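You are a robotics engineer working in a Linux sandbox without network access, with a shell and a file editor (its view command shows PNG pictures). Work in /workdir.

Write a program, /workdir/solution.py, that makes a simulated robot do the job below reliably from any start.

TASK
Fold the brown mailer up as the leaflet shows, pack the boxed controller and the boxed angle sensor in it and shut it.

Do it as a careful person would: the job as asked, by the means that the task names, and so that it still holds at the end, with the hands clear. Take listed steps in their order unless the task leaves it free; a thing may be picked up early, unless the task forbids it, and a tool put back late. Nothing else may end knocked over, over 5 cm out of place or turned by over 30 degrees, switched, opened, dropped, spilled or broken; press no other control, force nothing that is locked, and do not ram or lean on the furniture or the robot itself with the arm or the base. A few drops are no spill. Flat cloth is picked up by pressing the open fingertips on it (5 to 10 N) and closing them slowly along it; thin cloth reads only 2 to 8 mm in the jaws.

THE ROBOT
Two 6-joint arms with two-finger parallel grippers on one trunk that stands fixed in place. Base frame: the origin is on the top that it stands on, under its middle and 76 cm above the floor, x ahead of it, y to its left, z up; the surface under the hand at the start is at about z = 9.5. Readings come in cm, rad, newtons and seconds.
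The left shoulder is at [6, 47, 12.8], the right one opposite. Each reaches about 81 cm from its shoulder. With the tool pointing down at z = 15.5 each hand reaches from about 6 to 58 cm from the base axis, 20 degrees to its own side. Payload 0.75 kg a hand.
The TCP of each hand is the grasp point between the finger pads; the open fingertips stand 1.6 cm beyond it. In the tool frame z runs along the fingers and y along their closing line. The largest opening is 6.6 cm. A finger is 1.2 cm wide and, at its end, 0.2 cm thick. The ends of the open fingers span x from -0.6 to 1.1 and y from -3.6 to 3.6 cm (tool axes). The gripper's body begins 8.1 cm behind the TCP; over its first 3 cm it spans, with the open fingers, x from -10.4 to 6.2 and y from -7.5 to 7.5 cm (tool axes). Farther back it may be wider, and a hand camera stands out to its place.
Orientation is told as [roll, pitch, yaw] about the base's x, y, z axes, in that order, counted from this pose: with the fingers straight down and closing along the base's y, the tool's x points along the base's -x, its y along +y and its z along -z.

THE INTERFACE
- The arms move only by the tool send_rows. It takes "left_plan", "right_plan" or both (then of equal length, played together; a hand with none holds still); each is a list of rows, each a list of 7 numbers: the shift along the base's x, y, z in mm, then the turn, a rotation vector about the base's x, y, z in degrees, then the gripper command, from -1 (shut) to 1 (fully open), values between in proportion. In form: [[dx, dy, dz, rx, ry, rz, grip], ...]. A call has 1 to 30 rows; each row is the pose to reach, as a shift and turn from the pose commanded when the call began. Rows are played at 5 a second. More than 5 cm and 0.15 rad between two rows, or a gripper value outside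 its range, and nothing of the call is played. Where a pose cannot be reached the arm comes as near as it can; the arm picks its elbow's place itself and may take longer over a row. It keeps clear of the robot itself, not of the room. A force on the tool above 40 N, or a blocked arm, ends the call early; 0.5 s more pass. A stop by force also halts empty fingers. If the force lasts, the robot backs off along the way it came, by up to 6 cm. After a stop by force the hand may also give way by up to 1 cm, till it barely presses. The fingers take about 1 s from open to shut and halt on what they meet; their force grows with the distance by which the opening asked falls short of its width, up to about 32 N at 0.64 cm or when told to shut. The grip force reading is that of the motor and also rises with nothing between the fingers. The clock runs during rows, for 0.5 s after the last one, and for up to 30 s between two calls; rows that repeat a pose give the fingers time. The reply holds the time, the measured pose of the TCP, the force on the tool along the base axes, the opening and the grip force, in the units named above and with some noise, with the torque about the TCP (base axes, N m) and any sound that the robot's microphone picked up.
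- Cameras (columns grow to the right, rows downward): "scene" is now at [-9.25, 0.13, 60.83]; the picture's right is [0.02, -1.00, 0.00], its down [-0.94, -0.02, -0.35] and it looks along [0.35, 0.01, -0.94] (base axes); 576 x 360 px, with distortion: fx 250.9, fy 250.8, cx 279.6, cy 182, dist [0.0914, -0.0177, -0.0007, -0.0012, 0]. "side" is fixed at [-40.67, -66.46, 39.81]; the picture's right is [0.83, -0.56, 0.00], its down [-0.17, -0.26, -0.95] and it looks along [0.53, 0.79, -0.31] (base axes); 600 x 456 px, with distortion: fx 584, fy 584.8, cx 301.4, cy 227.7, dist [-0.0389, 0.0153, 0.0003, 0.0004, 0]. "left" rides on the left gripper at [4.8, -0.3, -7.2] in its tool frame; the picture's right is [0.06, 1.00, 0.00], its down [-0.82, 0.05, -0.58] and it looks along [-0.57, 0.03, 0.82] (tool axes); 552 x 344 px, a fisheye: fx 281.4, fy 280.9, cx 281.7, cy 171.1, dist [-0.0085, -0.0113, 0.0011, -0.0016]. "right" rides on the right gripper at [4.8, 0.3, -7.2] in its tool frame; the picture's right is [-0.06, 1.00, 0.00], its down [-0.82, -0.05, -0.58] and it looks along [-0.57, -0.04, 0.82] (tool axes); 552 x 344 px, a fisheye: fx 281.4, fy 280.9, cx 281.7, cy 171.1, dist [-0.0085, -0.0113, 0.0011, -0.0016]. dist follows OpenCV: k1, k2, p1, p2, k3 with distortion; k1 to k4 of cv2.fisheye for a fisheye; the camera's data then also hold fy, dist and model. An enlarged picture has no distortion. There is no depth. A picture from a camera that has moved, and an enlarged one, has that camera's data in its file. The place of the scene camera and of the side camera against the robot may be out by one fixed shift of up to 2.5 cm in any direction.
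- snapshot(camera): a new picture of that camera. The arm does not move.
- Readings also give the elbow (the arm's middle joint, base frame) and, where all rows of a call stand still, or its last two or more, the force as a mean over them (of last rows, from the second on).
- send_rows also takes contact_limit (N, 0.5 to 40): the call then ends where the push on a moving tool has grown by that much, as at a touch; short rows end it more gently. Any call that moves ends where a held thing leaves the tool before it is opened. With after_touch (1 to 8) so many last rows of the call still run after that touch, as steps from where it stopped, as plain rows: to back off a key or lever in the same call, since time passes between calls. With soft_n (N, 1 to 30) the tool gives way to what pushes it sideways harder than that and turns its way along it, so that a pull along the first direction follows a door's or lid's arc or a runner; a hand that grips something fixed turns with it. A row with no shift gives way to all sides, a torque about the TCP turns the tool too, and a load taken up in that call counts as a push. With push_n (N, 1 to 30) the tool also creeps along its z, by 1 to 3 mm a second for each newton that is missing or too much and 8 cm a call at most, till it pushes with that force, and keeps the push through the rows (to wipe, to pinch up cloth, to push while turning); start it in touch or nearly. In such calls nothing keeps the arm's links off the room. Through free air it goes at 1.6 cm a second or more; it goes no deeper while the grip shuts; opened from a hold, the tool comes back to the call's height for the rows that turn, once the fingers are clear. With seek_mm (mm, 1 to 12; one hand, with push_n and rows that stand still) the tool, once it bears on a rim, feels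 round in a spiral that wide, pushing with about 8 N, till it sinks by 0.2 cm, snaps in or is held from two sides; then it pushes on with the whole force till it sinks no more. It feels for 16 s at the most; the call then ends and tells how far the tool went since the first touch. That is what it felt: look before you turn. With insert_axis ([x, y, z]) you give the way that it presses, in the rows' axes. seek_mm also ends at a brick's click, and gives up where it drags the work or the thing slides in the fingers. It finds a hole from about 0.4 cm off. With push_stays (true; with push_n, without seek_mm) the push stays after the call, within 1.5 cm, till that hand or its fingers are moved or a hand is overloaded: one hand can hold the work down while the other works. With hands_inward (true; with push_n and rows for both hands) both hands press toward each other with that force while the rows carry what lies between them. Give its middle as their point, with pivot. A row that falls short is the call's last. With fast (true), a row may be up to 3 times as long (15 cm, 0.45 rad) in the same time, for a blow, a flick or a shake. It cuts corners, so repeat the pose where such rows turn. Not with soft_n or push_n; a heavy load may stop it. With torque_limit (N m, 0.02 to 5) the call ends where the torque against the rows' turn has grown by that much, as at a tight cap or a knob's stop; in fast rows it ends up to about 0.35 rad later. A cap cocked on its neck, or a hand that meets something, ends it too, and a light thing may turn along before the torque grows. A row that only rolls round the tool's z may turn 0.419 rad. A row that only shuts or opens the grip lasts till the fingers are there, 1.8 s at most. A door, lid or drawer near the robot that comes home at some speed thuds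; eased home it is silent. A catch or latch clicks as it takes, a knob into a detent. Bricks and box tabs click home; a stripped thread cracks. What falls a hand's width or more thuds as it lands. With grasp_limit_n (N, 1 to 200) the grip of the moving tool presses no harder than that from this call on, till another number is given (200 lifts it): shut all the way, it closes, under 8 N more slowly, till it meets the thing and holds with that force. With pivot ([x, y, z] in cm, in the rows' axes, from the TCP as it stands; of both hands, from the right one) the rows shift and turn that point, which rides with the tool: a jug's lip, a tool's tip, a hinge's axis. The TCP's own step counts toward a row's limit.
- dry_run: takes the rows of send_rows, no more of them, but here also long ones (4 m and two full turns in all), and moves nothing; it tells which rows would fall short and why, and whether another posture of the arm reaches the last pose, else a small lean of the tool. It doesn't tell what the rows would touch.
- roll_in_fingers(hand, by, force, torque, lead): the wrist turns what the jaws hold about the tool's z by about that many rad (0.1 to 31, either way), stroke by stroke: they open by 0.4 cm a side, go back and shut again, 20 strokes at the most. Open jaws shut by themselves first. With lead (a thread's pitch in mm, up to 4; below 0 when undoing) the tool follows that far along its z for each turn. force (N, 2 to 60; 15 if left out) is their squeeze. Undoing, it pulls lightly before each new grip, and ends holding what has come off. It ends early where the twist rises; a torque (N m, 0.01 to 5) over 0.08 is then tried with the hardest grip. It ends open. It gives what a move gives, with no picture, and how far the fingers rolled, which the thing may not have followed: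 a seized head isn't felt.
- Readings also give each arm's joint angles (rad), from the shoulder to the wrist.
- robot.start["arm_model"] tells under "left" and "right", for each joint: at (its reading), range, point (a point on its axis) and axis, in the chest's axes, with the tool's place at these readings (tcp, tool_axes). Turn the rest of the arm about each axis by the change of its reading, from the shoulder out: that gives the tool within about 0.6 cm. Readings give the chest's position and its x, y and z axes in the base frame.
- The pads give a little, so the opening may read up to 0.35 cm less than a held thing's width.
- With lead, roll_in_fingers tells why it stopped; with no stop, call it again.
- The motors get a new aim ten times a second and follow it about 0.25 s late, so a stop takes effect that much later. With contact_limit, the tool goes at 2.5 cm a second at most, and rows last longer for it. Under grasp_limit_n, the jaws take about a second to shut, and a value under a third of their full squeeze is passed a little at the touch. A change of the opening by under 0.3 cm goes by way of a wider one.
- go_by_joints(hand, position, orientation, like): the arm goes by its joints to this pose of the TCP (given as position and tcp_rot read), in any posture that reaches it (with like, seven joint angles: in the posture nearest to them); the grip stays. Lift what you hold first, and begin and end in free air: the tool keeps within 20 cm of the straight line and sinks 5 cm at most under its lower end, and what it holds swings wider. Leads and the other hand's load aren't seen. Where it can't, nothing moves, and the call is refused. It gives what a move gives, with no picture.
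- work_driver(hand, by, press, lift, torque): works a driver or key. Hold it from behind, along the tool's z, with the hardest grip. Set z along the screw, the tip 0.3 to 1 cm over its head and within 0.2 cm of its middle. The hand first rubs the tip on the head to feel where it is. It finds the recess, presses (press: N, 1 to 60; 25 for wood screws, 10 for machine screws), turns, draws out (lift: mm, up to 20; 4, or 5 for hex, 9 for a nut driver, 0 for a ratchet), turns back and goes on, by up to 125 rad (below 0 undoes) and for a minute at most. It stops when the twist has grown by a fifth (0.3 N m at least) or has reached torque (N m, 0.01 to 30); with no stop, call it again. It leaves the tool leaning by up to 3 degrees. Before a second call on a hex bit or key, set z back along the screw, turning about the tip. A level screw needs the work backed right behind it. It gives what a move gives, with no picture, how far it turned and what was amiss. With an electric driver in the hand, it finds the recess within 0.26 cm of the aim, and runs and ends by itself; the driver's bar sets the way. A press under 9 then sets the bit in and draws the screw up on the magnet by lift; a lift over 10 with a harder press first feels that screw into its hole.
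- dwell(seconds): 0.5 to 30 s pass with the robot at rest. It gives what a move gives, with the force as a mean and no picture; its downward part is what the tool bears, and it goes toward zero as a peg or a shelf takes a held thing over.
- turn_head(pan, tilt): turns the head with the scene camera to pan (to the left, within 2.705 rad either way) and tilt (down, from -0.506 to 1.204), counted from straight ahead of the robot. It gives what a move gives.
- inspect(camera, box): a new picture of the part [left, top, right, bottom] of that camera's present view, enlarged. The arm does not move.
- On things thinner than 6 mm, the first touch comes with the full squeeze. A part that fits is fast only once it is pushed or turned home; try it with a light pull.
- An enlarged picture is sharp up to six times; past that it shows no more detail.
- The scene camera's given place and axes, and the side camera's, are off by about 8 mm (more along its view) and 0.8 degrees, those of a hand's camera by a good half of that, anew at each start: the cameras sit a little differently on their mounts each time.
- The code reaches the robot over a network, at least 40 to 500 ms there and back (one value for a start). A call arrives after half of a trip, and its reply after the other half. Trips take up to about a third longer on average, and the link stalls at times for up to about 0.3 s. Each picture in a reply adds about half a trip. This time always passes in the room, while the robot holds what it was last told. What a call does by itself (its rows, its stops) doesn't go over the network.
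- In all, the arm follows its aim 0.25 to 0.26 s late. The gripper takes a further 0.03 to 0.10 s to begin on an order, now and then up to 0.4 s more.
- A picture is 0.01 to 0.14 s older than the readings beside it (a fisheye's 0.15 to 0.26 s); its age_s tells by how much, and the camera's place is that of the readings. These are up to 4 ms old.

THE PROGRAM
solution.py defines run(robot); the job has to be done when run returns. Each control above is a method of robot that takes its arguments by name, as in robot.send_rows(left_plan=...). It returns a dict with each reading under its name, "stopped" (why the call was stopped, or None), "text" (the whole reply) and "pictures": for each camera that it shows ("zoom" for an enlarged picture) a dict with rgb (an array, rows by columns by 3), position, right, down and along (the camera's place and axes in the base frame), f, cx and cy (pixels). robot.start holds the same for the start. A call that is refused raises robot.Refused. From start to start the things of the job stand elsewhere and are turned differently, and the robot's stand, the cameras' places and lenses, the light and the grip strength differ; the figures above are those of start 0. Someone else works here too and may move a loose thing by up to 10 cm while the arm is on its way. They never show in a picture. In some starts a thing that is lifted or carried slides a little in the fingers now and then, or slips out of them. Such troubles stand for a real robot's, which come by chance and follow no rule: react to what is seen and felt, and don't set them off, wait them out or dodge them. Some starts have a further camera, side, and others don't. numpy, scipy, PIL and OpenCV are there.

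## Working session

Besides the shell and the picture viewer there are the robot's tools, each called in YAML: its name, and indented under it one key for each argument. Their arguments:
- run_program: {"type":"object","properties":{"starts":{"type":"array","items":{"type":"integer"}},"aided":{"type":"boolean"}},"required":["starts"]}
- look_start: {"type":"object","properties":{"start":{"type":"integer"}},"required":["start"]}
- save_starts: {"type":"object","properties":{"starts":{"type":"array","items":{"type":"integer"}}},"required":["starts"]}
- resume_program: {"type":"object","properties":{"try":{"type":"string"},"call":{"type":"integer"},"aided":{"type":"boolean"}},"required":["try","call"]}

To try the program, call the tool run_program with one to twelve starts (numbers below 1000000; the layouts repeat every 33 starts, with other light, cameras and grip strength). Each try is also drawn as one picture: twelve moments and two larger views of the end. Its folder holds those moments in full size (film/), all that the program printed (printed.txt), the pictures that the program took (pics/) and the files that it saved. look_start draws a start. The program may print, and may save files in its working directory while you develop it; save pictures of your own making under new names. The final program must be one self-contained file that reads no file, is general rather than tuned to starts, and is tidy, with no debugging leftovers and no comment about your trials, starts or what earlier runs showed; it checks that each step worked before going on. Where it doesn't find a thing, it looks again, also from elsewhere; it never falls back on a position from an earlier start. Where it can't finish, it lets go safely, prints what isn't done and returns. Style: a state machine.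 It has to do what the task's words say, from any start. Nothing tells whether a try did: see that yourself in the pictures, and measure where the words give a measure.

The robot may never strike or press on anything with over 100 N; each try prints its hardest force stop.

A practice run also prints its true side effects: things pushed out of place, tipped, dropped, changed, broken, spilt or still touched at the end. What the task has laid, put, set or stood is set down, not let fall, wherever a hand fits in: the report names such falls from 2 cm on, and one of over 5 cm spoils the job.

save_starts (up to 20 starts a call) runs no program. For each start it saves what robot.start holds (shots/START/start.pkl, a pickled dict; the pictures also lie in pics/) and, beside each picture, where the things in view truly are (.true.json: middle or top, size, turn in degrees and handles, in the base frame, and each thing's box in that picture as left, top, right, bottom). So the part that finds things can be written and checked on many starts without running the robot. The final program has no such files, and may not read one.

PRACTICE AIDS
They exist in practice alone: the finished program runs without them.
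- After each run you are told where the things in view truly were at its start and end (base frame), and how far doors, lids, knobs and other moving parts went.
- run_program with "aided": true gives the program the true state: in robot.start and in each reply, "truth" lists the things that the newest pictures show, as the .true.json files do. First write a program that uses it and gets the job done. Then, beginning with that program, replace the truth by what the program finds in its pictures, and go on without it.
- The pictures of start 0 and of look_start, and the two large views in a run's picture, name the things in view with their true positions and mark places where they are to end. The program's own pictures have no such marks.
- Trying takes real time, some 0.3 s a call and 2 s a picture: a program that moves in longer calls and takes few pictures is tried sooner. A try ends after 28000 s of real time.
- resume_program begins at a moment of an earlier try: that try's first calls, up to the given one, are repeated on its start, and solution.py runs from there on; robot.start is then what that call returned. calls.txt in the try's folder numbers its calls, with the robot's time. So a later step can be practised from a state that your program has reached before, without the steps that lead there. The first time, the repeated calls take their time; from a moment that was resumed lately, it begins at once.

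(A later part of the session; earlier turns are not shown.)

```bash
cd /workdir && sed -n 308,336p src/e_job.py; cat src/f_pack.py src/g_shut.py src/z_run.py
```

```text
        self.approach('left', Pose(self.mailer.at(0, 3.5, 0.1), axes, SHUT))
        self.look()
        self.press('left', Pose(self.mailer.at(0, 3.5, 0.1), axes, SHUT), 0.25)
        way = self.way_to_edge()
        end = self.hands['left'].aim.shifted(way + 0.5 * unit(way))
        self.hands.move(speed=1.2, free=False, hold=1, left=end)
        SHOW('dragged', 'left')
        self.mailer = self.mailer.placed(*(self.mailer.origin + way)[:2], self.mailer.yaw)
        self.hands.move(free=False, left=end.shifted(-0.5 * unit(way) + 2 * Z))
        self.rise('left')
        self.look(leeway=np.inf)
        return 'bring_to_edge'

    def raise_front(self):
        """Takes the overhanging front wall and turns it upright."""
        u = self.front_grip()

        def grip():
            return self.wall_pose('left', self.mailer.folded({'front wall': 45}), 'front wall', u, 1)

        def beside(v):
            return Pose(self.mailer.at(u, v, 0.2), grip().axes, OPEN)

        self.approach('left', beside(-10.8))
        self.look()
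        if abs(self.way_to_edge()[0]) > 1.8:
            return 'bring_to_edge'
        self.hands.move(left=[beside(-10.8).shifted(6 * Z), beside(-10.8)])
        self.hands.move(speed=1, free=False, hold=3, left=[beside(-7.1), grip().opened(0.8), grip()])
    # ---- packing

    def turn_to_pack(self):
        self.bring(('tuck flap', 0, -1), (12, 17, 152), (12, 17, 20), PACKING, lift=0.4)
        return 'place' if self.load else 'take_stock'

    def take_stock(self):
        """Chooses what to pack next, and sees that the first parcel lies clear of the second one's berth."""
        if len(self.unpacked) == len(PARCELS):
            return 'pick'
        self.park('right')
        self.look()
        SAY('  stock', [self.find_inside(name) is not None for name in PARCELS if name not in self.unpacked])
        if not self.unpacked:
            return 'hold_tuck'
        parcel = self.find_inside('controller')
        clear = parcel and ((parcel.corners - self.mailer.origin) @ self.mailer.axes[:, 0]).min() > -0.5
        return 'make_room' if not clear and self.may_try('spread', 2) else 'pick'

    def find_inside(self, name):
        view = self.eyes.close(np.array([self.mailer.at(u, v) for u in (-9, 9) for v in (-6, 6)]))
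        return find_parcel(name, view, self.mailer.at(0, 0, CARD / 2), 5, self.mailer)

    def relay(self, goal):
        """Takes the right hand to a pose by way of the open space between post and shelf, where it does its turning."""
        def at_hub(pose):
            swivel = heading(HUB - SHOULDER['right']) - heading(pose.tip - SHOULDER['right'])
            return Pose(HUB, turn(swivel * Z) @ pose.axes, goal.opening)

        for pose in (at_hub(self.hands['right'].aim), at_hub(goal), goal):
            self.hands.travel(right=pose)

    def grasp(self, parcel, bulk):
        """The pose that holds a parcel by its long sides, with the hand's bulk toward the end nearer to `bulk`."""
        end = parcel.axes[:, 0] * np.sign(parcel.axes[:, 0] @ bulk)
        tip = parcel.top + (parcel.size[0] / 2 - 2.6) * end - 0.95 * Z
        pose = Pose(tip, tool_axes(slant(heading(-end), 4), end), OPEN)
        overlap = (pose.tip + FINGER_RIM @ pose.axes.T)[:, 0].max() - (SHELF - 0.8)
        return pose.turned(turn(np.clip(7 * overlap, 0, 11) * -np.sign(end[1]) * end), tip)

    def room(self, pose):
        """How far the right hand, low over the table, keeps from the shelf, the post, its own base and its roll's limit."""
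        joints = self.hands['right'].joints_for(pose)
        if joints is None:
            return -np.inf
        rim = (pose.tip + HAND_RIM @ pose.axes.T)[:, :2]
        return min(SHELF + 2 - rim[:, 0].max(), np.linalg.norm(rim, axis=1).min() - 3.8,
                   np.linalg.norm(rim - SHOULDER['right'][:2], axis=1).min() - 6.5, 40 * (JOINT_HIGH[5] - 0.04 - abs(joints[5])))

    def seek(self, name):
        """Looks for a parcel on the right of the table: from the head, then from the hand in several places."""
        parcel = find_parcel(name, self.eyes.wide(), vec(6, -16, TRAY), 19)
        for x, y, bulk in ((14, -14, 150), (14, -26, 180), (12, -22, 0), (13, -8, 60)):
            if parcel:
                break
            self.relay(Pose(vec(x, y, 14), tool_axes(-Z, level(bulk)), OPEN))
            parcel = find_parcel(name, self.eyes.from_hand('right'), vec(x, y, TRAY) + 8 * level(bulk), 14)
        if not parcel:
            raise Failed(f'the boxed {name} is not to be found')
        return parcel

    def pick(self):
        name, arm = self.unpacked[0], self.hands['right']
        parcel = self.seek(name)
        bulk = max((parcel.axes[:, 0], -parcel.axes[:, 0]), key=lambda end: self.room(self.grasp(parcel, end)))
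        SAY('  room', [self.room(self.grasp(parcel, k * parcel.axes[:, 0])) for k in (1, -1)])
        self.relay(self.grasp(parcel, bulk).shifted(-4 * bulk).at_height(12.5 if parcel.top[0] > 12 else 9))
        seen = find_parcel(name, self.eyes.from_hand('right'), parcel.top * [1, 1, 0] + TRAY * Z, 4)
        if not seen or np.linalg.norm(seen.top - parcel.top) > 2.5:
            raise Failed(f'the boxed {name} is not where it was')
        grip = self.grasp(seen, bulk)
        self.hands.move(hold=1, right=[grip.back(9), grip.back(2.4)])
        self.hands.move(speed=0.6, free=False, right=grip)
        SHOW('down', 'right')
        if arm.pose.tip[2] > grip.tip[2] + 0.6:
            raise Failed(f'the fingers came down on the boxed {name}')
        self.hands.move(free=False, hold=2, right=[grip.opened(seen.size[1] - 0.2), grip.opened(seen.size[1] - 1)])
        SHOW('gripped', 'right')
        self.load = Parcel(name, (seen.top - arm.pose.tip) @ arm.pose.axes * [1, 0, 1], arm.pose.axes.T @ seen.axes)
        self.check_load()
        self.hands.holder, self.source = 'right', grip
        self.hands.move(speed=1.5, free=False, right=arm.aim.back(9))
        return 'place'

    def has_load(self):
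        return abs(self.hands['right'].width - self.load.size[1] + 0.1) < 0.45

    def check_load(self):
        if not self.has_load():
            raise Failed(f'the right hand has not got the boxed {self.load.name}')

    def loaded(self, pose):
        """The parcel in the right hand, with that hand at this pose."""
        return Parcel(self.load.name, pose.tip + pose.axes @ self.load.top, pose.axes @ self.load.axes)

    def weigh_up_load(self):
        """Sees how the parcel now sits between the fingers."""
        self.check_load()
        pose, view = self.hands['right'].pose, self.eyes.from_hand('right')
        found = self.loaded(pose)
        score, found = best_match([found.moved(depth * Z).moved(rotation_vector=tilt * Y) for depth in (-0.8, -0.4, 0, 0.4)
                                   for tilt in range(-24, 25, 6)], view, (2, 0.1), 0.1)
        SAY('  load', round(float(score), 2), (found.top - self.loaded(pose).top) @ found.axes, turn_vector(self.loaded(pose).axes.T @ found.axes))
        if score > 0.3:
            self.load = Parcel(found.name, (found.top - pose.tip) @ pose.axes, pose.axes.T @ found.axes)

    def inside(self, u, v, w, opening):
        """The right hand in the mailer, its jaws closing across it, leaning so as to clear both lid and front wall."""
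        lean = np.interp(v, (-2, 0.5), (3, 17))
        return Pose(self.mailer.at(u, v, w), tool_axes(slant(self.mailer.yaw + 90, lean), self.mailer.along(0, -1)), opening)

    def set_down(self, pose):
        """Lowers the parcel till it bears, with the hand at about this pose, and lets go of it."""
        arm = self.hands['right']
        pose = pose.opened(arm.aim.opening)
        self.hands.move(speed=0.8, free=False, hold=1, right=[pose.shifted(height * Z) for height in (5, 1, 0.5, 0, -0.5)])
        SHOW('set down', 'right')
        self.check_load()
        if arm.pose.tip[2] > pose.tip[2] + 1.2:
            raise Failed(f'the boxed {self.load.name} came down on something')
        free = pose.at_height(arm.pose.tip[2]).opened(self.load.size[1] + 0.45)
        self.load = self.hands.holder = None
        self.hands.move(free=False, hold=2, right=[free.opened(pose.opening), free])
        self.hands.move(speed=1.5, free=False, right=[free.shifted(2 * Z), self.within_reach('right', free.shifted(8.5 * Z))])

    def place(self):
        name, arm = self.load.name, self.hands['right']
        u, squeeze = BERTHS[name], arm.aim.opening

        def down():
            pose = self.inside(u, -1, 1.15, squeeze)
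            middle = (self.loaded(pose).corners.mean(0) - self.mailer.origin) @ self.mailer.axes
            return self.inside(u, np.clip(-0.7 - middle[1], -2, 0.8), 1.15, squeeze)

        self.relay(self.within_reach('right', down().shifted(9.5 * Z)))
        self.look()
        self.weigh_up_load()
        self.hands.move(hold=1, right=self.within_reach('right', down().shifted(8.5 * Z)))
        self.set_down(down())
        self.unpacked.remove(name)
        return 'take_stock'

    def make_room(self):
        """Spreads the fingers between the first parcel and the far side wall, which shoves that parcel aside."""
        def low(opening):
            return self.inside(-2.7, 0.9, 1.0, opening)

        self.relay(self.within_reach('right', low(0.2).shifted(8 * Z)))
        self.look()
        self.hands.move(hold=1, right=self.within_reach('right', low(0.2).shifted(7 * Z)))
        self.hands.move(speed=1, free=False, right=low(0.2))
        self.hands.move(free=False, hold=1, right=[low(opening) for opening in np.linspace(0.7, 4.2, 8)])
        SHOW('spread', 'right')
        self.hands.move(speed=1.5, free=False, right=[low(3.3), self.within_reach('right', low(3.3).shifted(9 * Z))])
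        return 'take_stock'
    # ---- shutting

    def hold_tuck(self):
        self.take_hold('left', 'tuck flap', 0, -1)
        return 'choose_wing'

    def choose_wing(self):
        self.side = 'right' if self.mailer.fold['right lid wing'] < 75 else 'left'
        return 'fold_wing' if self.mailer.fold[f'{self.side} lid wing'] < 75 else 'fold_tuck'

    def wing_pose(self, u, w, behind):
        """One fingertip `u` outside the lid's edge and `w` before its face, the other that far behind the lid."""
        s, axes = SIDES[self.side], self.mailer.frames()['lid'][0]
        tip = self.mailer.on('lid', s * (WING_HINGE + u), LID_HINGE + 4.4, (w - behind) / 2)
        return Pose(tip, tool_axes(axes @ vec(-s * sin(53), -cos(53), 0), Z), w + behind)

    def settle(self):
        """Lets the mailer, which can swivel in the grip, stand flat again and takes the tuck anew."""
        arm = self.hands['left']
        self.hands.holder = None
        level_with = arm.aim.shifted(max(0, arm.pose.tip[2] - arm.aim.tip[2]) * Z)
        self.hands.move(free=False, hold=1, left=[level_with, level_with.opened(0.6), level_with.opened(1.6)])
        self.look()
        grip = self.wall_pose('left', self.mailer, 'tuck flap', 0, -1)
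        self.hands.move(hold=2, free=False, left=[grip.opened(1.6), grip])
        self.note_hold('left', 'tuck flap')

    def fold_wing(self):
        """The left hand turns a wing to the right one, which sweeps it round and pinches its crease."""
        def sweeping(angle):
            return self.wing_pose(3.2 * cos(angle) + 0.35 * sin(angle), 3.2 * sin(angle) - 0.1 * cos(angle), 1.0)

        name = f'{self.side} lid wing'
        self.slide(*([(11, 18, 10), (7.5, 18, -50)] if self.side == 'right' else [(10, 18, -30), (13, 18, 108)]), lift=0.4)
        self.settle()
        self.hands.move(speed=0.5, free=False, left=self.pressing('left', self.hands['left'].aim, 0.4))
        start = sweeping(-22)
        self.approach('right', start.back(5))
        self.hands.move(right=[start.back(5), start])
        wide = self.wing_pose(-2.3, 2.6, 0.8)
        self.hands.move(speed=0.7, free=False, right=[sweeping(angle) for angle in np.r_[-10:126:15]] + [wide])
        SHOW('swept', 'right')
        self.hands.move(speed=0.5, free=False, hold=3, right=[self.wing_pose(-2.3, w, 0.1) for w in (1.8, 1.0, 0.25)])
        SHOW('pinched', 'right')
        self.hands.move(speed=0.7, free=False, right=[self.wing_pose(-2.3, 1.0, 0.4), wide] + [sweeping(angle) for angle in (115, 95, 70)]
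                        + [sweeping(70).back(5)])
        self.mailer = self.mailer.folded({name: 95})
        self.look({name: 10, 'lid': 4, 'back wall': 4}, hands=['right'], held=True)
        self.expect(name, 75)
        self.mailer = self.mailer.folded({name: 95})
        self.park('right')
        return 'choose_wing'

    def fold_tuck(self):
        self.slide(SHUTTING, lift=0.4)
        self.settle()
        pressed = self.mailer.placed(*self.mailer.origin[:2], self.mailer.yaw, -0.4)
        self.carry([pressed.folded({'tuck flap': angle}) for angle in np.r_[self.mailer.fold['tuck flap']:96:4, 96:51:-4]])
        self.let_go()
        self.look({'back wall': 4, 'lid': 6, 'tuck flap': 12})
        self.expect('tuck flap', 35)
        return 'lean_lid'

    def lean(self):
        """How far the lid is from upright."""
        return self.mailer.fold['lid'] + self.mailer.fold['back wall'] - 90

    def leant(self, lid, tuck):
        """The mailer with its lid that far from upright and its tuck folded that far."""
        return self.mailer.folded({'lid': lid + 90 - self.mailer.fold['back wall'], 'tuck flap': tuck})

    def spanning(self, front, tilt, opening):
        """The pose with one fingertip at a point and the other toward the back wall, raised by that angle."""
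        line = self.mailer.along(0, cos(tilt), sin(tilt))
        return Pose(front + opening / 2 * line, tool_axes(self.mailer.along(0, sin(tilt), -cos(tilt)), self.mailer.along(-1, 0)), opening)

    def astride(self, lid, tuck, gap=0.0):
        """The hand astride the tuck's crease: one fingertip on the tuck, the other on the lid or `gap` behind it."""
        mailer = self.leant(max(lid, self.lean()), tuck)
        front, normal = mailer.on('tuck flap', 0, TUCK_HINGE + np.interp(lid, (57, 72), (3.5, 2.2)), -0.1), mailer.frames()['lid'][0][:, 2]
        span = (mailer.on('lid', 0, LID_HINGE, -0.1) - front) @ normal / (mailer.along(0, cos(14), sin(14)) @ normal)
        return self.spanning(front, 14, min(OPEN, span + gap))

    def bearing(self, lid, reach, tilt):
        """The open hand with its rear fingertip on the lid, `reach` from the hinge."""
        tip = self.leant(lid, 0).on('lid', 0, LID_HINGE + reach, -0.1)
        return self.spanning(tip - OPEN * self.mailer.along(0, cos(tilt), sin(tilt)), tilt, OPEN)

    def lean_lid(self):
        """The left hand leans the lid over and leads the tuck in behind the front wall; the right one backs the mailer."""
        def backstop():
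            return Pose(self.mailer.on('back wall', 0, HALF_DEPTH + 5, -0.1), tool_axes(slant(92, 41), X), SHUT)

        if self.lean() > 65:
            return 'press_lid'
        if self.lean() < 20 and not self.lies_at(SHUTTING, 3):
            return 'hold_tuck'
        first = self.mailer.fold['tuck flap'] - 20
        self.approach('left', self.astride(0, first, 3))
        self.look()
        self.hands.move(left=[self.astride(0, first, 3).shifted(2 * Z), self.astride(0, first, 3)])
        path = [self.astride(0, tuck, gap) for tuck, gap in zip(np.linspace(first, 88, 6), np.linspace(3, 1.5, 6))]
        self.hands.move(speed=0.6, free=False, left=path + [self.astride(*step) for step in ((10, 91, 0.6), (20, 93, 0.1), (30, 94))])
        self.approach('right', backstop().back(4))
        self.hands.move(right=[backstop().back(4), backstop().back(1.5)])
        self.hands.move(speed=0.5, free=False, right=backstop())
        self.mailer = self.mailer.folded({'back wall': 88})
        SHOW('backed')
        steps = ((34, 103), (38, 112), (43, 119), (48, 119), (54, 119), (60, 116), (66, 111), (72, 106))
        self.hands.move(speed=0.4, free=False, hold=1, left=[self.astride(*step) for step in steps])
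        SHOW('entered')
        SAY(PEEK(self, 'entered', 'scene', 'left'))
        self.hands.move(speed=0.5, free=False, left=[self.bearing(76, 5.5, 7), self.bearing(81, 5.8, 2)])
        self.hands.move(right=backstop().back(6))
        return 'press_lid'

    def press_lid(self):
        """Presses the lid flat, and looks across it from low down to see that it stays so."""
        arm, flat = self.hands['left'], self.bearing(92, 6.5, 0)
        if arm.aim.tip[2] > 20:
            self.come_to(self.bearing(min(self.lean(), 80), 6.5, 0).back(3))
        self.hands.move(speed=0.5, free=False, left=self.bearing(84, 6.3, 0))
        for depth in (0.2, 0.5, 0.8, 1.1):
            self.hands.move(speed=0.5, free=False, hold=1, left=self.pressing('left', flat, depth))
            SHOW('shut', 'left')
            if arm.pose.tip[2] < flat.tip[2] + 0.05:
                break
        self.hands.move(speed=1, free=False, left=[flat, flat.back(6)])
        self.park('left')
        self.approach('right', LOOKOUT)
        self.hands.move(hold=1, right=LOOKOUT)
        self.mailer = self.leant(90, 90)
        self.look({'lid': 10, 'tuck flap': 10, 'back wall': 3}, hands=['right'])
        self.park('right')
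        if self.lean() < 85:
            raise Failed('the lid does not stay shut')
        return 'done'

def run(robot):
    job, state = Job(robot), 'wake'
    while state != 'done':
        state = job.step(state)
```

```bash
cd /workdir && cat src/b_vision.py src/d_boxes.py src/d_eyes.py; cat dev/devtail.py
```

```text
# ---------------------------------------------------------------- pictures

DARK = np.log(85)


class View:
    """A picture with its camera's lens and place."""

    def __init__(self, picture):
        self.position = np.array(picture['position'], float)
        self.axes = Rotation.from_matrix(np.array([picture[k] for k in ('right', 'down', 'along')], float).T).as_matrix()
        self.focal = vec(picture['f'], picture.get('fy', picture['f']))
        self.centre = vec(picture['cx'], picture['cy'])
        self.fisheye = picture.get('model') == 'fisheye'
        self.dist = np.array(picture.get('dist', np.zeros(5)), float)
        self.rgb = np.asarray(picture['rgb'])
        self.size = vec(*self.rgb.shape[1::-1])
        self.logs = np.log(cv2.GaussianBlur(self.rgb.astype(np.float32), (0, 0), 0.6) + 10)
        red, _, blue = np.moveaxis(self.logs, 2, 0)
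        self.layers = np.dstack([red - blue, blue, red])
        self.cast = np.clip(np.median((self.logs - blue[..., None])[red > DARK - 0.5], 0), -0.15, (0.3, 0.15, 0))

    def project(self, points):
        local = (points - self.position) @ self.axes
        k = self.dist
        if self.fisheye:
            radius = np.hypot(local[..., 0], local[..., 1]) + 1e-9
            angle = np.minimum(np.arctan2(radius, local[..., 2]), 1.4)
            flat = local[..., :2] * (angle * np.polyval([*k[::-1], 1], angle ** 2) / radius)[..., None]
        else:
            flat = local[..., :2] / np.maximum(local[..., 2:], 1e-3)
            x, y = flat[..., 0], flat[..., 1]
            r2 = np.minimum(x * x + y * y, 3)
            scale = np.polyval([k[4], k[1], k[0], 1], r2)
            flat = np.stack([x * scale + 2 * k[2] * x * y + k[3] * (r2 + 2 * x * x),
                             y * scale + 2 * k[3] * x * y + k[2] * (r2 + 2 * y * y)], -1)
        return flat * self.focal + self.centre

    def inside(self, pixels, margin=2):
        return ((pixels > margin) & (pixels < self.size - 1 - margin)).all(-1)

    def sample(self, pixels):
        """Warmth (log red over blue), log blue and log red at a grid of pixels."""
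        return cv2.remap(self.layers, pixels.astype(np.float32), None, cv2.INTER_LINEAR, borderMode=cv2.BORDER_REPLICATE)

    def moved(self, shift, rotation_vector, about=None):
        other = copy.copy(self)
        about = self.position if about is None else about
        rotation = turn(rotation_vector)
        other.position, other.axes = about + shift + rotation @ (self.position - about), rotation @ self.axes
        return other


def make_edges(spacing=0.35):
    """Points along the rim of each panel, with the rim's direction, its outward normal and whether it is a crease."""
    rows = []
    for index, (name, (parent, pivot, axis, outline)) in enumerate(PANELS.items()):
        corners = np.array(outline, float)
        hinges = [(vec(*p), vec(*a), np.array(o) @ vec(*a)) for n, (up, p, a, o) in PANELS.items() if up == name]
        for a, b in zip(corners, np.roll(corners, -1, 0)):
            tangent = unit(b - a)
            normal = vec(tangent[1], -tangent[0])
            normal *= np.sign(normal @ (a - corners.mean(0)))
            if parent and abs(tangent @ axis) > 0.999 and abs((a - pivot) @ normal) < 1e-6:
                continue
            count = max(1, round(np.linalg.norm(b - a) / spacing))
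            for t in (np.arange(count) + 0.5) / count:
                p = a + t * (b - a)
                crease = any(abs(tangent @ d) > 0.999 and abs((p - q) @ normal) < 1e-6 and span.min() < p @ d < span.max()
                             for q, d, span in hinges)
                if name != 'front wall' or abs(p[0]) > 1.3:
                    rows.append((index, *p, 0, *tangent, 0, *normal, 0, crease))
    rows = np.array(rows)
    return rows[:, 0].astype(int), rows[:, 1:4], rows[:, 4:7], rows[:, 7:10], rows[:, 10] > 0


def make_bounds():
    """For each panel, the lines that bound it, as rows (a, b, c) with a u + b v + c < 0 inside."""
    bounds = []
    for _, _, _, outline in PANELS.values():
        corners = np.array(outline, float)
        normals = unit(np.roll(corners, -1, 0) - corners) @ [[0, -1], [1, 0]]
        normals *= np.sign(((corners - corners.mean(0)) * normals).sum(1))[:, None]
        bounds.append(np.c_[normals, -(normals * corners).sum(1)])
    return bounds


EDGE_PANEL, EDGE_POINT, EDGE_TANGENT, EDGE_NORMAL, EDGE_CREASE = make_edges()
BOUNDS = make_bounds()


def stacked_frames(mailer):
    frames = mailer.frames()
    return np.array([frames[n][0] for n in NAMES]), np.array([frames[n][1] for n in NAMES])


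def apply(axes, vectors):
    return np.einsum('nij,nj->ni', axes, vectors)


def first_hit(frames, eye, points):
    """How far along each line from the eye (0) through a point (1) the first card lies; infinite if none does."""
    nearest = np.full(len(points), np.inf)
    for axes, origin, bounds in zip(*frames, BOUNDS):
        start, ray = (eye - origin) @ axes, (points - eye) @ axes
        t = -start[2] / np.where(abs(ray[:, 2]) < 1e-9, 1e-9, ray[:, 2])
        hit = ((start[:2] + t[:, None] * ray[:, :2]) @ bounds[:, :2].T + bounds[:, 2]).max(1) < 0.02
        nearest = np.where(hit & (t > 0) & (t < nearest), t, nearest)
    return nearest


class Outline:
    """The mailer's edges that a view should show, and where the picture has them."""

    def __init__(self, mailer, view, reach):
        frames = stacked_frames(mailer)
        axes = frames[0][EDGE_PANEL]
        points = apply(axes, EDGE_POINT) + frames[1][EDGE_PANEL]
        tangent, normal = apply(axes, EDGE_TANGENT), apply(axes, EDGE_NORMAL)
        distance = np.linalg.norm(points - view.position, axis=1)
        ray = (points - view.position) / distance[:, None]
        across = unit(np.cross(ray, tangent))
        across *= np.where((across * normal).sum(1) < 0, -1, 1)[:, None]
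        seen = (1 - first_hit(frames, view.position, points)) * distance < 0.3
        seen &= view.inside(view.project(points)) & (abs((ray * tangent).sum(1)) < 0.9)
        clear = np.ones(len(points), bool)
        for gap in (0.12, 0.3, 0.55):
            clear &= np.isinf(first_hit(frames, view.position, points + gap * across))
        keep = seen & clear
        self.panel = EDGE_PANEL[keep]
        face = np.sign((axes[:, :, 2] * across).sum(1))[:, None]
        self.local = (EDGE_POINT + face * CARD / 2 * Z)[keep]
        points = self.points(frames)
        pixels = view.project(points)
        step = (view.project(points + 0.05 * across[keep]) - pixels) / 0.05
        self.normal = unit(view.project(points + 0.05 * tangent[keep]) - pixels) @ [[0, -1], [1, 0]]
        self.normal *= np.sign((self.normal * step).sum(1))[:, None]
        self.scale = (self.normal * step).sum(1)
        self.target, self.weight, self.plain = pixels, np.zeros(len(pixels)), np.zeros(len(pixels))
        if len(pixels):
            self.search(view, pixels, reach)

    def points(self, frames):
        return apply(frames[0][self.panel], self.local) + frames[1][self.panel]

    def search(self, view, pixels, reach):
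        """Finds the step from warm card to a paler, greyer ground along each edge's normal."""
        pitch = np.maximum(0.6, 0.06 * self.scale)
        count = int(np.ceil((reach * self.scale / pitch).max())) + 6
        steps = np.arange(-count, count + 1)
        grid = pixels[:, None] + (pitch[:, None] * steps)[..., None] * self.normal[:, None]
        warmth, blue, red = np.moveaxis(view.sample(grid), 2, 0)

        def mean(values, first, last):
            return sum(np.roll(values, -k, 1) for k in range(first, last + 1)) / (last - first + 1)

        offset = pitch[:, None] * steps / self.scale[:, None]
        score = np.minimum(mean(warmth, -5, -2) - mean(warmth, 2, 5), 0.45)
        score *= (mean(blue, 2, 5) > mean(blue, -5, -2) - 0.15) & (abs(steps) < count - 5) & view.inside(grid, 4)
        slope = np.roll(blue - warmth, -1, 1) - np.roll(blue - warmth, 1, 1)
        merit = (score > 0.22) * (score + 0.4 * np.clip(slope, 0, 0.6)) * np.maximum(0, 1 - 0.5 * (offset / reach) ** 2)
        rows, best = np.arange(len(pixels))[:, None], merit.argmax(1)[:, None]
        around = np.clip(best + np.arange(-2, 5), 0, 2 * count)
        rise = np.roll(np.exp(blue), -1, 1) - np.roll(np.exp(blue), 1, 1)
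        pull = np.maximum(rise[rows, around], 1) ** 2
        found = (steps[around] * pull).sum(1) / pull.sum(1)
        self.target = pixels + (pitch * found)[:, None] * self.normal
        self.weight = (merit[rows, best][:, 0] > 0.15) * 1.0
        self.plain = np.maximum(self.weight, np.minimum(red[:, count - 5], red[:, count + 5]) > DARK)

    def misfit(self, frames, view):
        """How far (cm) each edge lies from where the picture has it."""
        return ((view.project(self.points(frames)) - self.target) * self.normal).sum(1) / self.scale


def fit(build, spread, reaches=(1.6, 1.0, 0.6, 0.4, 0.3, 0.3)):
    """Finds the changes x, expected within `spread`, for which the mailer and the views of build(x) agree best.

    Gives x, its covariance, the number of edge points that agree and their share of those in plain view."""
    spread = np.array(spread, float)
    x = np.zeros(len(spread))
    for reach in reaches:
        mailer, views = build(x)
        outlines = [Outline(mailer, view, reach) for view in views]

        def misfit(x):
            mailer, views = build(x)
            frames = stacked_frames(mailer)
            return np.concatenate([o.misfit(frames, v) for o, v in zip(outlines, views)])

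        error = misfit(x)
        slopes = np.array([(misfit(x + 0.01 * d) - error) / 0.01 for d in np.eye(len(x))]).T
        found = np.concatenate([o.weight for o in outlines])
        step = np.zeros(len(x))
        for width in (1.0, 0.5, 0.35, 0.25):
            weight = found / (1 + ((error + slopes @ step) / (width * reach)) ** 2) ** 2 / 0.15 ** 2
            normal = (slopes.T * weight) @ slopes + np.diag(spread ** -2)
            step = -np.linalg.solve(normal, (slopes.T * weight) @ error + x / spread ** 2)
        x = x + step
    agree = int((found * (abs(error + slopes @ step) < 0.12)).sum())
    return x, np.linalg.inv(normal), agree, agree / max(1, sum(o.plain.sum() for o in outlines))


def merit(mailer, views):
    """The number of edge points that the views bear out, less the number that they plainly lack."""
    frames, outlines = stacked_frames(mailer), [Outline(mailer, view, 0.4) for view in views]
    return sum((2 * o.weight * (abs(o.misfit(frames, view)) < 0.3) - o.plain).sum() for o, view in zip(outlines, views))


def scan(mailer, views, name):
    """The mailer with one crease at the angle that the views favour, if they clearly favour another one."""
    step = 2.5 if any(parent == name for parent, *_ in PANELS.values()) else 6
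    trials = [mailer.folded({name: angle}) for angle in np.arange(-30 if 'ear' in name else 0, 100, step)]
    merits = [merit(trial, views) for trial in trials]
    return trials[np.argmax(merits)] if max(merits) > merit(mailer, views) + 18 else mailer


def search(mailer, view, shift, swing):
    """The mailer, moved by up to `shift` and turned by up to `swing` to where it covers most card in a whole view."""
    warmth, _, red = np.moveaxis(view.layers, 2, 0)
    warmth = warmth - np.median(warmth[red > DARK])
    card = np.where((warmth > 0.25) & (warmth < 1.1), 1, np.where(red > DARK, -1, 0)).astype(np.float32)
    card = cv2.GaussianBlur(card, (0, 0), 1.5)
    frames, outline = stacked_frames(mailer), ~EDGE_CREASE & (np.arange(len(EDGE_CREASE)) % 4 == 0)
    points = (apply(frames[0][EDGE_PANEL], EDGE_POINT - 0.9 * EDGE_NORMAL) + frames[1][EDGE_PANEL])[outline]
    steps = np.arange(-shift, shift + 0.1, 1.0)
    shifts = np.array([(x, y, 0) for x in steps for y in steps])
    best = (-np.inf,)
    for angle in np.arange(-swing, swing + 0.1, 5):
        pixels = view.project((points - mailer.origin) @ turn(angle * Z).T + mailer.origin + shifts[:, None])
        scores = cv2.remap(card, pixels.astype(np.float32), None, cv2.INTER_LINEAR).mean(1)
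        best = max(best, (scores.max() - 1e-4 * abs(angle), angle, scores.argmax()))
    found = Mailer(mailer.origin + shifts[best[2]], mailer.yaw + best[1])
    return found.folded(mailer.fold)


def finger_outline():
    """Points and directions along the silhouette of the open fingertips, in the tool's axes."""
    lines = (((1.45, 4.6, -1), (0.92, 3.45, 1.64)), ((0.92, 3.3, 1.64), (-0.08, 3.3, 1.65)), ((-0.08, 3.3, 1.65), (-0.54, 3.3, -1)))
    rows = [(vec(1, s, 1) * (vec(*a) + t * (vec(*b) - a)), s * vec(1, s, 1) * unit(vec(*b) - a))
            for s in (1, -1) for a, b in lines for t in np.linspace(0.15, 0.85, 9)]
    return np.array([r[0] for r in rows]), np.array([r[1] for r in rows])


def mount_shift(view, tcp, axes):
    """How far (tool axes) a hand's camera sits from its given place, told from its own fingers; None if unclear."""
    local, tangent = finger_outline()
    shift = np.zeros(3)

    def pixels(shift):
        return view.project(tcp + (local - shift) @ axes.T)

    for reach in (36, 24, 12, 6, 4):
        here = pixels(shift)
        normal = unit(pixels(shift - 0.05 * tangent) - here) @ [[0, 1], [-1, 0]]
        normal *= np.sign(normal[12, 0] * (view.centre[0] - here[12, 0]))
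        steps = np.arange(-reach - 4, reach + 5)
        red = view.sample(here[:, None] + steps[:, None] * normal[:, None])[..., 2]
        rise = sum(np.roll(red, -k, 1) - np.roll(red, k, 1) for k in (1, 2, 3)) / 3
        merit = np.minimum(rise, 0.8) * (np.roll(red, 3, 1) < DARK + 0.2) * (abs(steps) <= reach) * (1 - 0.4 * (steps / reach) ** 2)
        rows, around = np.arange(len(here))[:, None], np.clip(merit.argmax(1)[:, None] + np.arange(-3, 4), 0, len(steps) - 1)
        pull = np.maximum((np.roll(np.exp(red), -1, 1) - np.roll(np.exp(red), 1, 1))[rows, around], 1) ** 2
        offset, clear = (steps[around] * pull).sum(1) / pull.sum(1), merit.max(1) > 0.3

        def misfit(shift):
            return np.r_[clear * (((pixels(shift) - here) * normal).sum(1) - offset), shift / 0.4]

        shift = least_squares(misfit, shift, loss='cauchy', f_scale=reach / 4).x
    return shift if (clear & (abs(misfit(shift)[:-3]) < 2)).mean() > 0.75 else None


def table_edge(view):
    """The x of the table's near edge: the line along y at which the picture steps most to a brighter grey."""
    x, y = np.meshgrid(np.arange(-20, -2, 0.1), np.r_[-34:-8:0.5, 8:34:0.5])
    warmth, _, red = np.moveaxis(view.sample(view.project(np.stack([x, y, 0 * x], -1))), 2, 0)
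    rise = abs(red[:, 8:] - red[:, :-8]) * (abs(warmth[:, 8:] - warmth[:, :-8]) < 0.15)
    return float(x[0, 4 + np.median(rise, 0).argmax()])

# ---------------------------------------------------------------- the boxed parts

PARCELS = {'controller': vec(7.8, 5.6, 2.0), 'angle sensor': vec(6.2, 4.0, 1.9)}
BAND = 0.17
TRAY = 0.4


class Parcel:
    """A boxed part: the middle of its top, and its axes (along, across, up). A white band runs along its top."""
< truncated lines 288-302 >
...1 and the shifted parcel. What is out of sight counts for little."""
        length, width = np.round(self.size[:2] / pitch).astype(int)
        band, spare = round(BAND * width), np.round(np.broadcast_to(reach, 2) / pitch).astype(int)
        along, across = (pitch * (np.arange(n + 2 * k + 1) - n / 2 - k) for n, k in zip((length, width), spare))
        points = self.top + np.dstack(np.meshgrid(along, across)) @ self.axes[:, :2].T
        pixels = view.project(points)
        logs = cv2.remap(view.logs, pixels.astype(np.float32), None, cv2.INTER_LINEAR) - view.cast
        red, green, blue = np.moveaxis(logs, 2, 0)
        colour = np.clip(((blue - red if self.name == 'controller' else green - blue - 2 * abs(red - green)) - 0.1) / 0.3, 0, 1)
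        sides, ends = (np.tanh(np.linalg.norm(np.gradient(logs, axis=axis), axis=2) / 0.25) for axis in (0, 1))
        shown = view.inside(pixels)
        if mailer:
            shown &= first_hit(stacked_frames(mailer), view.position, points.reshape(-1, 3)).reshape(shown.shape) > 0.98

        def mean(values, rows, columns):
            sums = cv2.integral(np.dstack([values * shown + 0.1 * ~shown, shown + 0.25 * ~shown]))
            (top, bottom), (left, right) = ([slice(i, i + 2 * k + 1) for i in (a, b + 1)] for (a, b), k in zip((rows, columns), spare[::-1]))
            sums = sums[bottom, right] - sums[top, right] - sums[bottom, left] + sums[top, left]
            return sums[..., 0] / sums[..., 1]

        edges = sum(mean(sides, (row, row), (0, length)) for row in (0, band, width))
        edges += sum(mean(ends, (0, width), (column, column)) for column in (0, length))
        filled = mean(colour, (band, width), (0, length)) - 0.5 * mean(colour, (0, band), (0, length))
        scores = edges / 5 * np.sqrt(np.clip(filled, 0, 1))
        row, column = np.unravel_index(scores.argmax(), scores.shape)
        return scores.max(), self.moved(pitch * vec(column - spare[0], row - spare[1], 0))


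def best_match(parcels, *how):
    return max((parcel.match(*how) for parcel in parcels), key=lambda result: result[0])


def find_parcel(name, view, near, reach, mailer=None):
    """The parcel of that name, lying flat on the level of `near` and within `reach` of it; None if it is not seen."""
    found = Parcel(name, near + PARCELS[name][2] * Z, np.eye(3))
    for angles, reach, pitch in ((range(0, 360, 8), reach, 0.3), (np.r_[-8:9:2, 172:189:2], 1.8, 0.15), (range(-2, 3), 0.4, 0.1)):
        score, found = best_match([found.moved(rotation_vector=angle * Z) for angle in angles], view, reach, pitch, mailer)
    SAY('  parcel', name, found.top, round(heading(found.axes[:, 0]), 1), round(float(score), 2))
    return found if score > 0.3 else None


# ---------------------------------------------------------------- seeing and calibrating

JOINT_SPREAD = np.radians([1.6, 0.9, 0.9, 2.5, 2.0, 2.5])


class Eyes:
    """Takes pictures, corrects their cameras' places, and finds the mailer in them."""

    def __init__(self, robot, hands):
        self.robot, self.hands = robot, hands
        self.scene = None
        self.scene_fix = (np.zeros(3), np.zeros(3))
        self.mount = {hand: np.zeros(6) for hand in HANDS}

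    def snapshot(self, camera):
        return View(self.robot.snapshot(camera=camera)['pictures'][camera])

    def wide(self):
        self.scene = self.snapshot('scene')
        return self.scene.moved(*self.scene_fix)

    def close(self, points):
        """An enlarged part of the scene camera's view that holds these points."""
        pixels = self.scene.moved(*self.scene_fix).project(points)
        low, high = np.maximum(pixels.min(0) - 14, 0), np.minimum(pixels.max(0) + 14, self.scene.size)
        box = [int(v) for v in (*low, *high)]
        return View(self.robot.inspect(camera='scene', box=box)['pictures']['zoom']).moved(*self.scene_fix)

    def mounted(self, hand, view, joints, zero, mount):
        (tcp, axes), (true_tcp, true_axes) = forward(hand, joints), forward(hand, joints + zero)
        view = view.moved(axes @ mount[:3], axes @ mount[3:])
        return view.moved(true_tcp - tcp, turn_vector(true_axes @ axes.T), tcp)

    def from_hand(self, hand):
        arm = self.hands[hand]
        return self.mounted(hand, self.snapshot(hand), arm.joints, arm.zero, self.mount[hand])

    def place_camera(self, mailer, view, pivot, starts):
        """Where a camera must be to see the flat blank as it does: the view, its covariance, and the agreement."""
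        results = []
        for start in starts:
            first = view.moved(np.zeros(3), start, pivot)
            x, covariance, agree, share = fit(lambda x: (mailer, [first.moved(x[:3], x[3:], pivot)]),
                                              [1.2] * 3 + [4] * 3, (3, 2.2, 1.5, 1, 0.6, 0.4, 0.3))
            results.append((first.moved(x[:3], x[3:], pivot), covariance, agree, share))
        return max(results, key=lambda result: result[2])

    def solve(self, mailer, scene, shots, shifts):
        """Finds each arm's joint zeros and each camera's true place from pictures of the blank lying still."""
        given_scene, placed_scene = scene

        def unpack(x):
            return x[:3] * [1, 1, 0], x[2] * Z, {hand: x[3 + 12 * i:15 + 12 * i] for i, hand in enumerate(HANDS)}

        def difference(a, b, pivot):
            rotation = a.axes @ b.axes.T
            return np.r_[a.position + rotation @ (pivot - b.position) - pivot, turn_vector(rotation)]

        def misfit(x):
            shift, spin, arms = unpack(x)
            terms = [difference(placed_scene.moved(shift, spin, mailer.origin), given_scene, given_scene.position)
                     / [1.2, 1.2, 1.2, 0.8, 0.8, 0.8]]
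            for hand, own in arms.items():
                known = len(shifts[hand]) > 0
                terms += [own[:6] / JOINT_SPREAD, own[9:] / 0.45,
                          (own[6:9] - np.median(shifts[hand], 0)) / 0.07 if known else own[6:9] / 0.4]
            for hand, joints, given, placed, pivot, weight in shots:
                expected = self.mounted(hand, given, joints, arms[hand][:6], arms[hand][6:])
                terms.append(weight @ difference(placed.moved(shift, spin, mailer.origin), expected, pivot))
                terms.append((forward(hand, joints + arms[hand][:6])[0] - forward(hand, joints)[0]) / 0.8)
            return np.concatenate(terms)

        result = least_squares(misfit, np.zeros(27), loss='soft_l1', f_scale=2, x_scale='jac')
        shift, spin, arms = unpack(result.x)
        for hand, own in arms.items():
            self.hands[hand].calibrate(own[:6])
            self.mount[hand] = own[6:]
        fix = difference(placed_scene.moved(shift, spin, mailer.origin), given_scene, given_scene.position)
        self.scene_fix = (fix[:3], fix[3:])
        return Mailer(mailer.origin + shift, mailer.yaw + spin[2])

    def refine(self, mailer, views, loose, held):
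        names = [name for name in mailer.fold if name in loose or 'top' not in name]

        def build(x):
            trial = copy.copy(mailer)
            trial.origin, trial.axes = mailer.origin + x[:3], turn(x[3:6]) @ mailer.axes
            trial.fold = {**mailer.fold, **{name: mailer.fold[name] + d for name, d in zip(names, x[6:])}}
            return trial, views

        spread = [1.5, 1.5, 0.4 if held else 0.02, *[3 if held else 0.1] * 2, 8] + [loose.get(name, 1.5) for name in names]
        x, covariance, agree, share = fit(build, spread, (2.2, 1.6, 1.0, 0.6, 0.4, 0.3))
        found = build(x)[0]
        return found, agree, share

    def make_out(self, mailer, views, loose, held):
        frames = stacked_frames(mailer)
        views = views + [self.close(apply(frames[0][EDGE_PANEL], EDGE_POINT) + frames[1][EDGE_PANEL])]
        found, agree, share = self.refine(mailer, views, loose, held)
        for name in (name for name in loose if loose[name] >= 10):
            other = scan(found, views, name)
            if other is not found:
                results = (found, agree, share), self.refine(other, views, loose, held)
                found, agree, share = results[int(results[1][2] > share - 0.01)]
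        return share * (agree > 40), found

    def look(self, mailer, loose, hands=(), held=False):
        """The mailer as it now is, given how it was expected.

        `loose` tells by how much which folds may be off; those off by 10 or more are tried at every angle."""
        if not held:
            mailer = Mailer(mailer.origin, mailer.yaw).folded(mailer.fold)
        views = [self.from_hand(hand) for hand in hands]
        results = [self.make_out(mailer, views, loose, held)]
        if results[0][0] < 0.8:
            results.append(self.make_out(search(mailer, self.wide(), 14, 60), views, loose, held))
        share, found = max(results, key=lambda result: result[0])
        if share < 0.62:
            raise Failed('the mailer is not to be made out in the pictures')
        return found


# ======== development harness (not part of the final program)
import pickle, glob, os, time, traceback
np.set_printoptions(precision=2, suppress=True, linewidth=170)
class Tap:
    def __init__(s, r): s.r = r; s.start = r.start; s.Refused = r.Refused; s.t = r.start['time_s']; s.truth = {}; s.n = 0; s.f = open('log.txt', 'w'); s.note(r.start)
    def note(s, rep):
        s.t = rep['time_s'] + s.__dict__.get('dt', 0) if 'time_s' in rep else s.t
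        if rep.get('truth') and rep.get('pictures'): s.truth.update({t['name']: dict(t, t=s.n) for t in rep['truth'] if 'boxed' in t['name'] or 'mailer' in t['name']})
        ex = [l for l in rep.get('text', '').split('\n') if l and not l.startswith(('left_', 'right_', 'time_s', 'chest', 'head', 'left joints', 'right joints', 'stops so'))]
        if ex and 'left_position' in rep: s.say('TEXT', ex)
    def say(s, *a): print('%.0f #%d' % (s.t, s.n), *a, file=s.f, flush=True)
    def __getattr__(s, k):
        def f(**a):
            s.n += 1; rep = getattr(s.r, k)(**a); s.note(rep); return rep
        return f
def short(n): return ''.join(w[0] for w in n.split()).upper() + ('i' if 'wing' in n else '')
def compare(tap, m, tag, since=0):
    T = {k: v for k, v in tap.truth.items() if v['t'] > since}; t = T.get('brown mailer')
    o = 'at %s yaw %.1f' % (m.origin, m.yaw) + (' err %s %.1f tilt %s' % (m.origin - t['centre'], wrap(m.yaw - t['yaw']), t['tilt']) if t else '')
    for n, a in m.fold.items():
        b = T.get('brown mailer ' + n, {}).get('now')
        if abs(a) > 4 or (b is not None and abs(b) > 4): o += ' %s %.0f' % (short(n), a) + ('' if b is None else '/%.0f' % b)
    tap.say(tag, o)
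def run(robot):
    tap = Tap(robot); job, state = Job(tap), 'wake'; S = {}; t0 = time.time(); G = globals(); os.makedirs('looks', exist_ok=True)
    def pack(): return copy.deepcopy((state, tap.n, {k: v for k, v in job.__dict__.items() if k not in ('robot', 'hands', 'eyes', 'find_inside')}, job.hands.arms, {k: v for k, v in job.eyes.__dict__.items() if k not in ('robot', 'hands') and not callable(v)}))
    class P(pickle.Pickler):
        def reducer_override(s, o): return (dict, ([('__c', type(o).__name__), ('d', {k: v for k, v in o.__dict__.items() if k not in ('layers', 'logs')})],)) if type(o).__name__ in ('Mailer', 'Arm', 'Pose', 'View', 'Parcel') else NotImplemented
    def thaw(o):
        if isinstance(o, dict) and '__c' in o: x = object.__new__(G[o['__c']]); x.__dict__.update(thaw(o['d'])); return x
        return {k: thaw(v) for k, v in o.items()} if isinstance(o, dict) else type(o)(thaw(v) for v in o) if isinstance(o, (list, tuple)) else o
    if tap.t > 0.2:
        S = pickle.load(open(RESUME(robot) if callable(RESUME) else '/workdir/runs/%s/state.pkl' % RESUME.split('@')[0], 'rb')); k = min(S, key=lambda k: abs(k - tap.t) if callable(RESUME) else abs(S[k][1] - int(RESUME.split('@')[1]))); S = {a: thaw(b) for a, b in S.items() if a <= k}
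        state, tap.n, a, arms, e = copy.deepcopy(S[k]); job.__dict__.update(a); job.hands.arms.update(arms); job.hands.holder = job.hold and job.hold[0]; job.eyes.__dict__.update(e); state = STATE or state
        tap.say('resumed', k, state); tap.t = k if not callable(RESUME) else tap.t; tap.dt = tap.t - robot.start['time_s']
    G['SAY'] = tap.say
    def show(tag, *hs):
        for h in hs or HANDS:
            a = job.hands[h]; tap.say(' ', tag, h[0], 'tip', a.pose.tip, 'err', a.pose.tip - a.aim.tip, 'rot', turn_vector(a.pose.axes @ a.aim.axes.T), 'F', a.force, 'w', a.width)
    G['SHOW'] = show
    refine = job.eyes.refine
    def refined(m, views, *a, **k):
        r = refine(m, views, *a, **k); compare(tap, r[0], '  look %d %.2f' % r[1:3], tap.n - len(views) - 1)
        P(open('looks/%03d.pkl' % tap.n, 'wb')).dump(dict(prior=m, views=views, args=a, found=r[0], truth={k: v for k, v in tap.truth.items() if v['t'] >= tap.n - len(views)})); return r
    job.eyes.refine = refined
    from_hand = job.eyes.from_hand
    def kept(hand):
        v = from_hand(hand); a = job.hands[hand].pose
        if state in ('pick', 'place'): P(open('looks/h%03d.pkl' % tap.n, 'wb')).dump(dict(view=v, pose=a, load=job.load, mailer=job.mailer))
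        return v
    job.eyes.from_hand = kept
    find_inside = job.find_inside
    def told(name):
        r = find_inside(name); T = tap.truth; t = T.get('brown mailer'); k = 'boxed ' + name
        if t and k in T: tap.say('  true', name, np.subtract(T[k]['centre'], t['centre']) @ turn(t['yaw'] * Z), wrap(T[k]['yaw'] - t['yaw']), T[k]['tilt'])
        return r
    job.find_inside = told
    try:
        while state != 'done' and (state != STOP):
            S[tap.t] = pack(); tap.say('STATE', state)
            if hasattr(type(robot), 'keep'): robot.keep(tap.t, state)
            state = job.step(state) if hasattr(job, 'step') else getattr(job, state)()
        S[tap.t] = pack(); tap.say('END', state, 'cpu %.0f' % (time.time() - t0))
        if hasattr(type(robot), 'keep'): robot.keep(tap.t, state)
    except Exception:
        tb = traceback.format_exc().splitlines(); m = 'EXC %s | %s' % (tb[-1], ' > '.join(l.split('line ')[1].replace(', in ', ':') for l in tb if l.startswith('  File'))); tap.say(m); hasattr(type(robot), 'keep') or print(m)
    finally:
        P(open('state.pkl', 'wb')).dump(S); tap.f.close()
def PEEK(job, tag, *cams):
    tap = job.robot; n = tap.n
    for c in cams or ('scene',): tap.snapshot(camera=c)
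    T = {k: v for k, v in tap.truth.items() if v['t'] > n}; t = T.get('brown mailer')
    for k in ('boxed controller', 'boxed angle sensor'):
        if k in T and t and np.linalg.norm(np.subtract(T[k]['centre'], t['centre'])[:2]) < 9: tap.say('  PEEK', k, np.subtract(T[k]['centre'], t['centre']) @ turn(t['yaw'] * Z), wrap(T[k]['yaw'] - t['yaw']), T[k]['tilt'])
    tap.say('  PEEK', tag, t and (t['centre'], t['yaw'], t['tilt']), ' '.join('%s %.0f' % (short(k[13:]), v['now']) for k, v in T.items() if 'now' in v and abs(v['now']) > 3))
```

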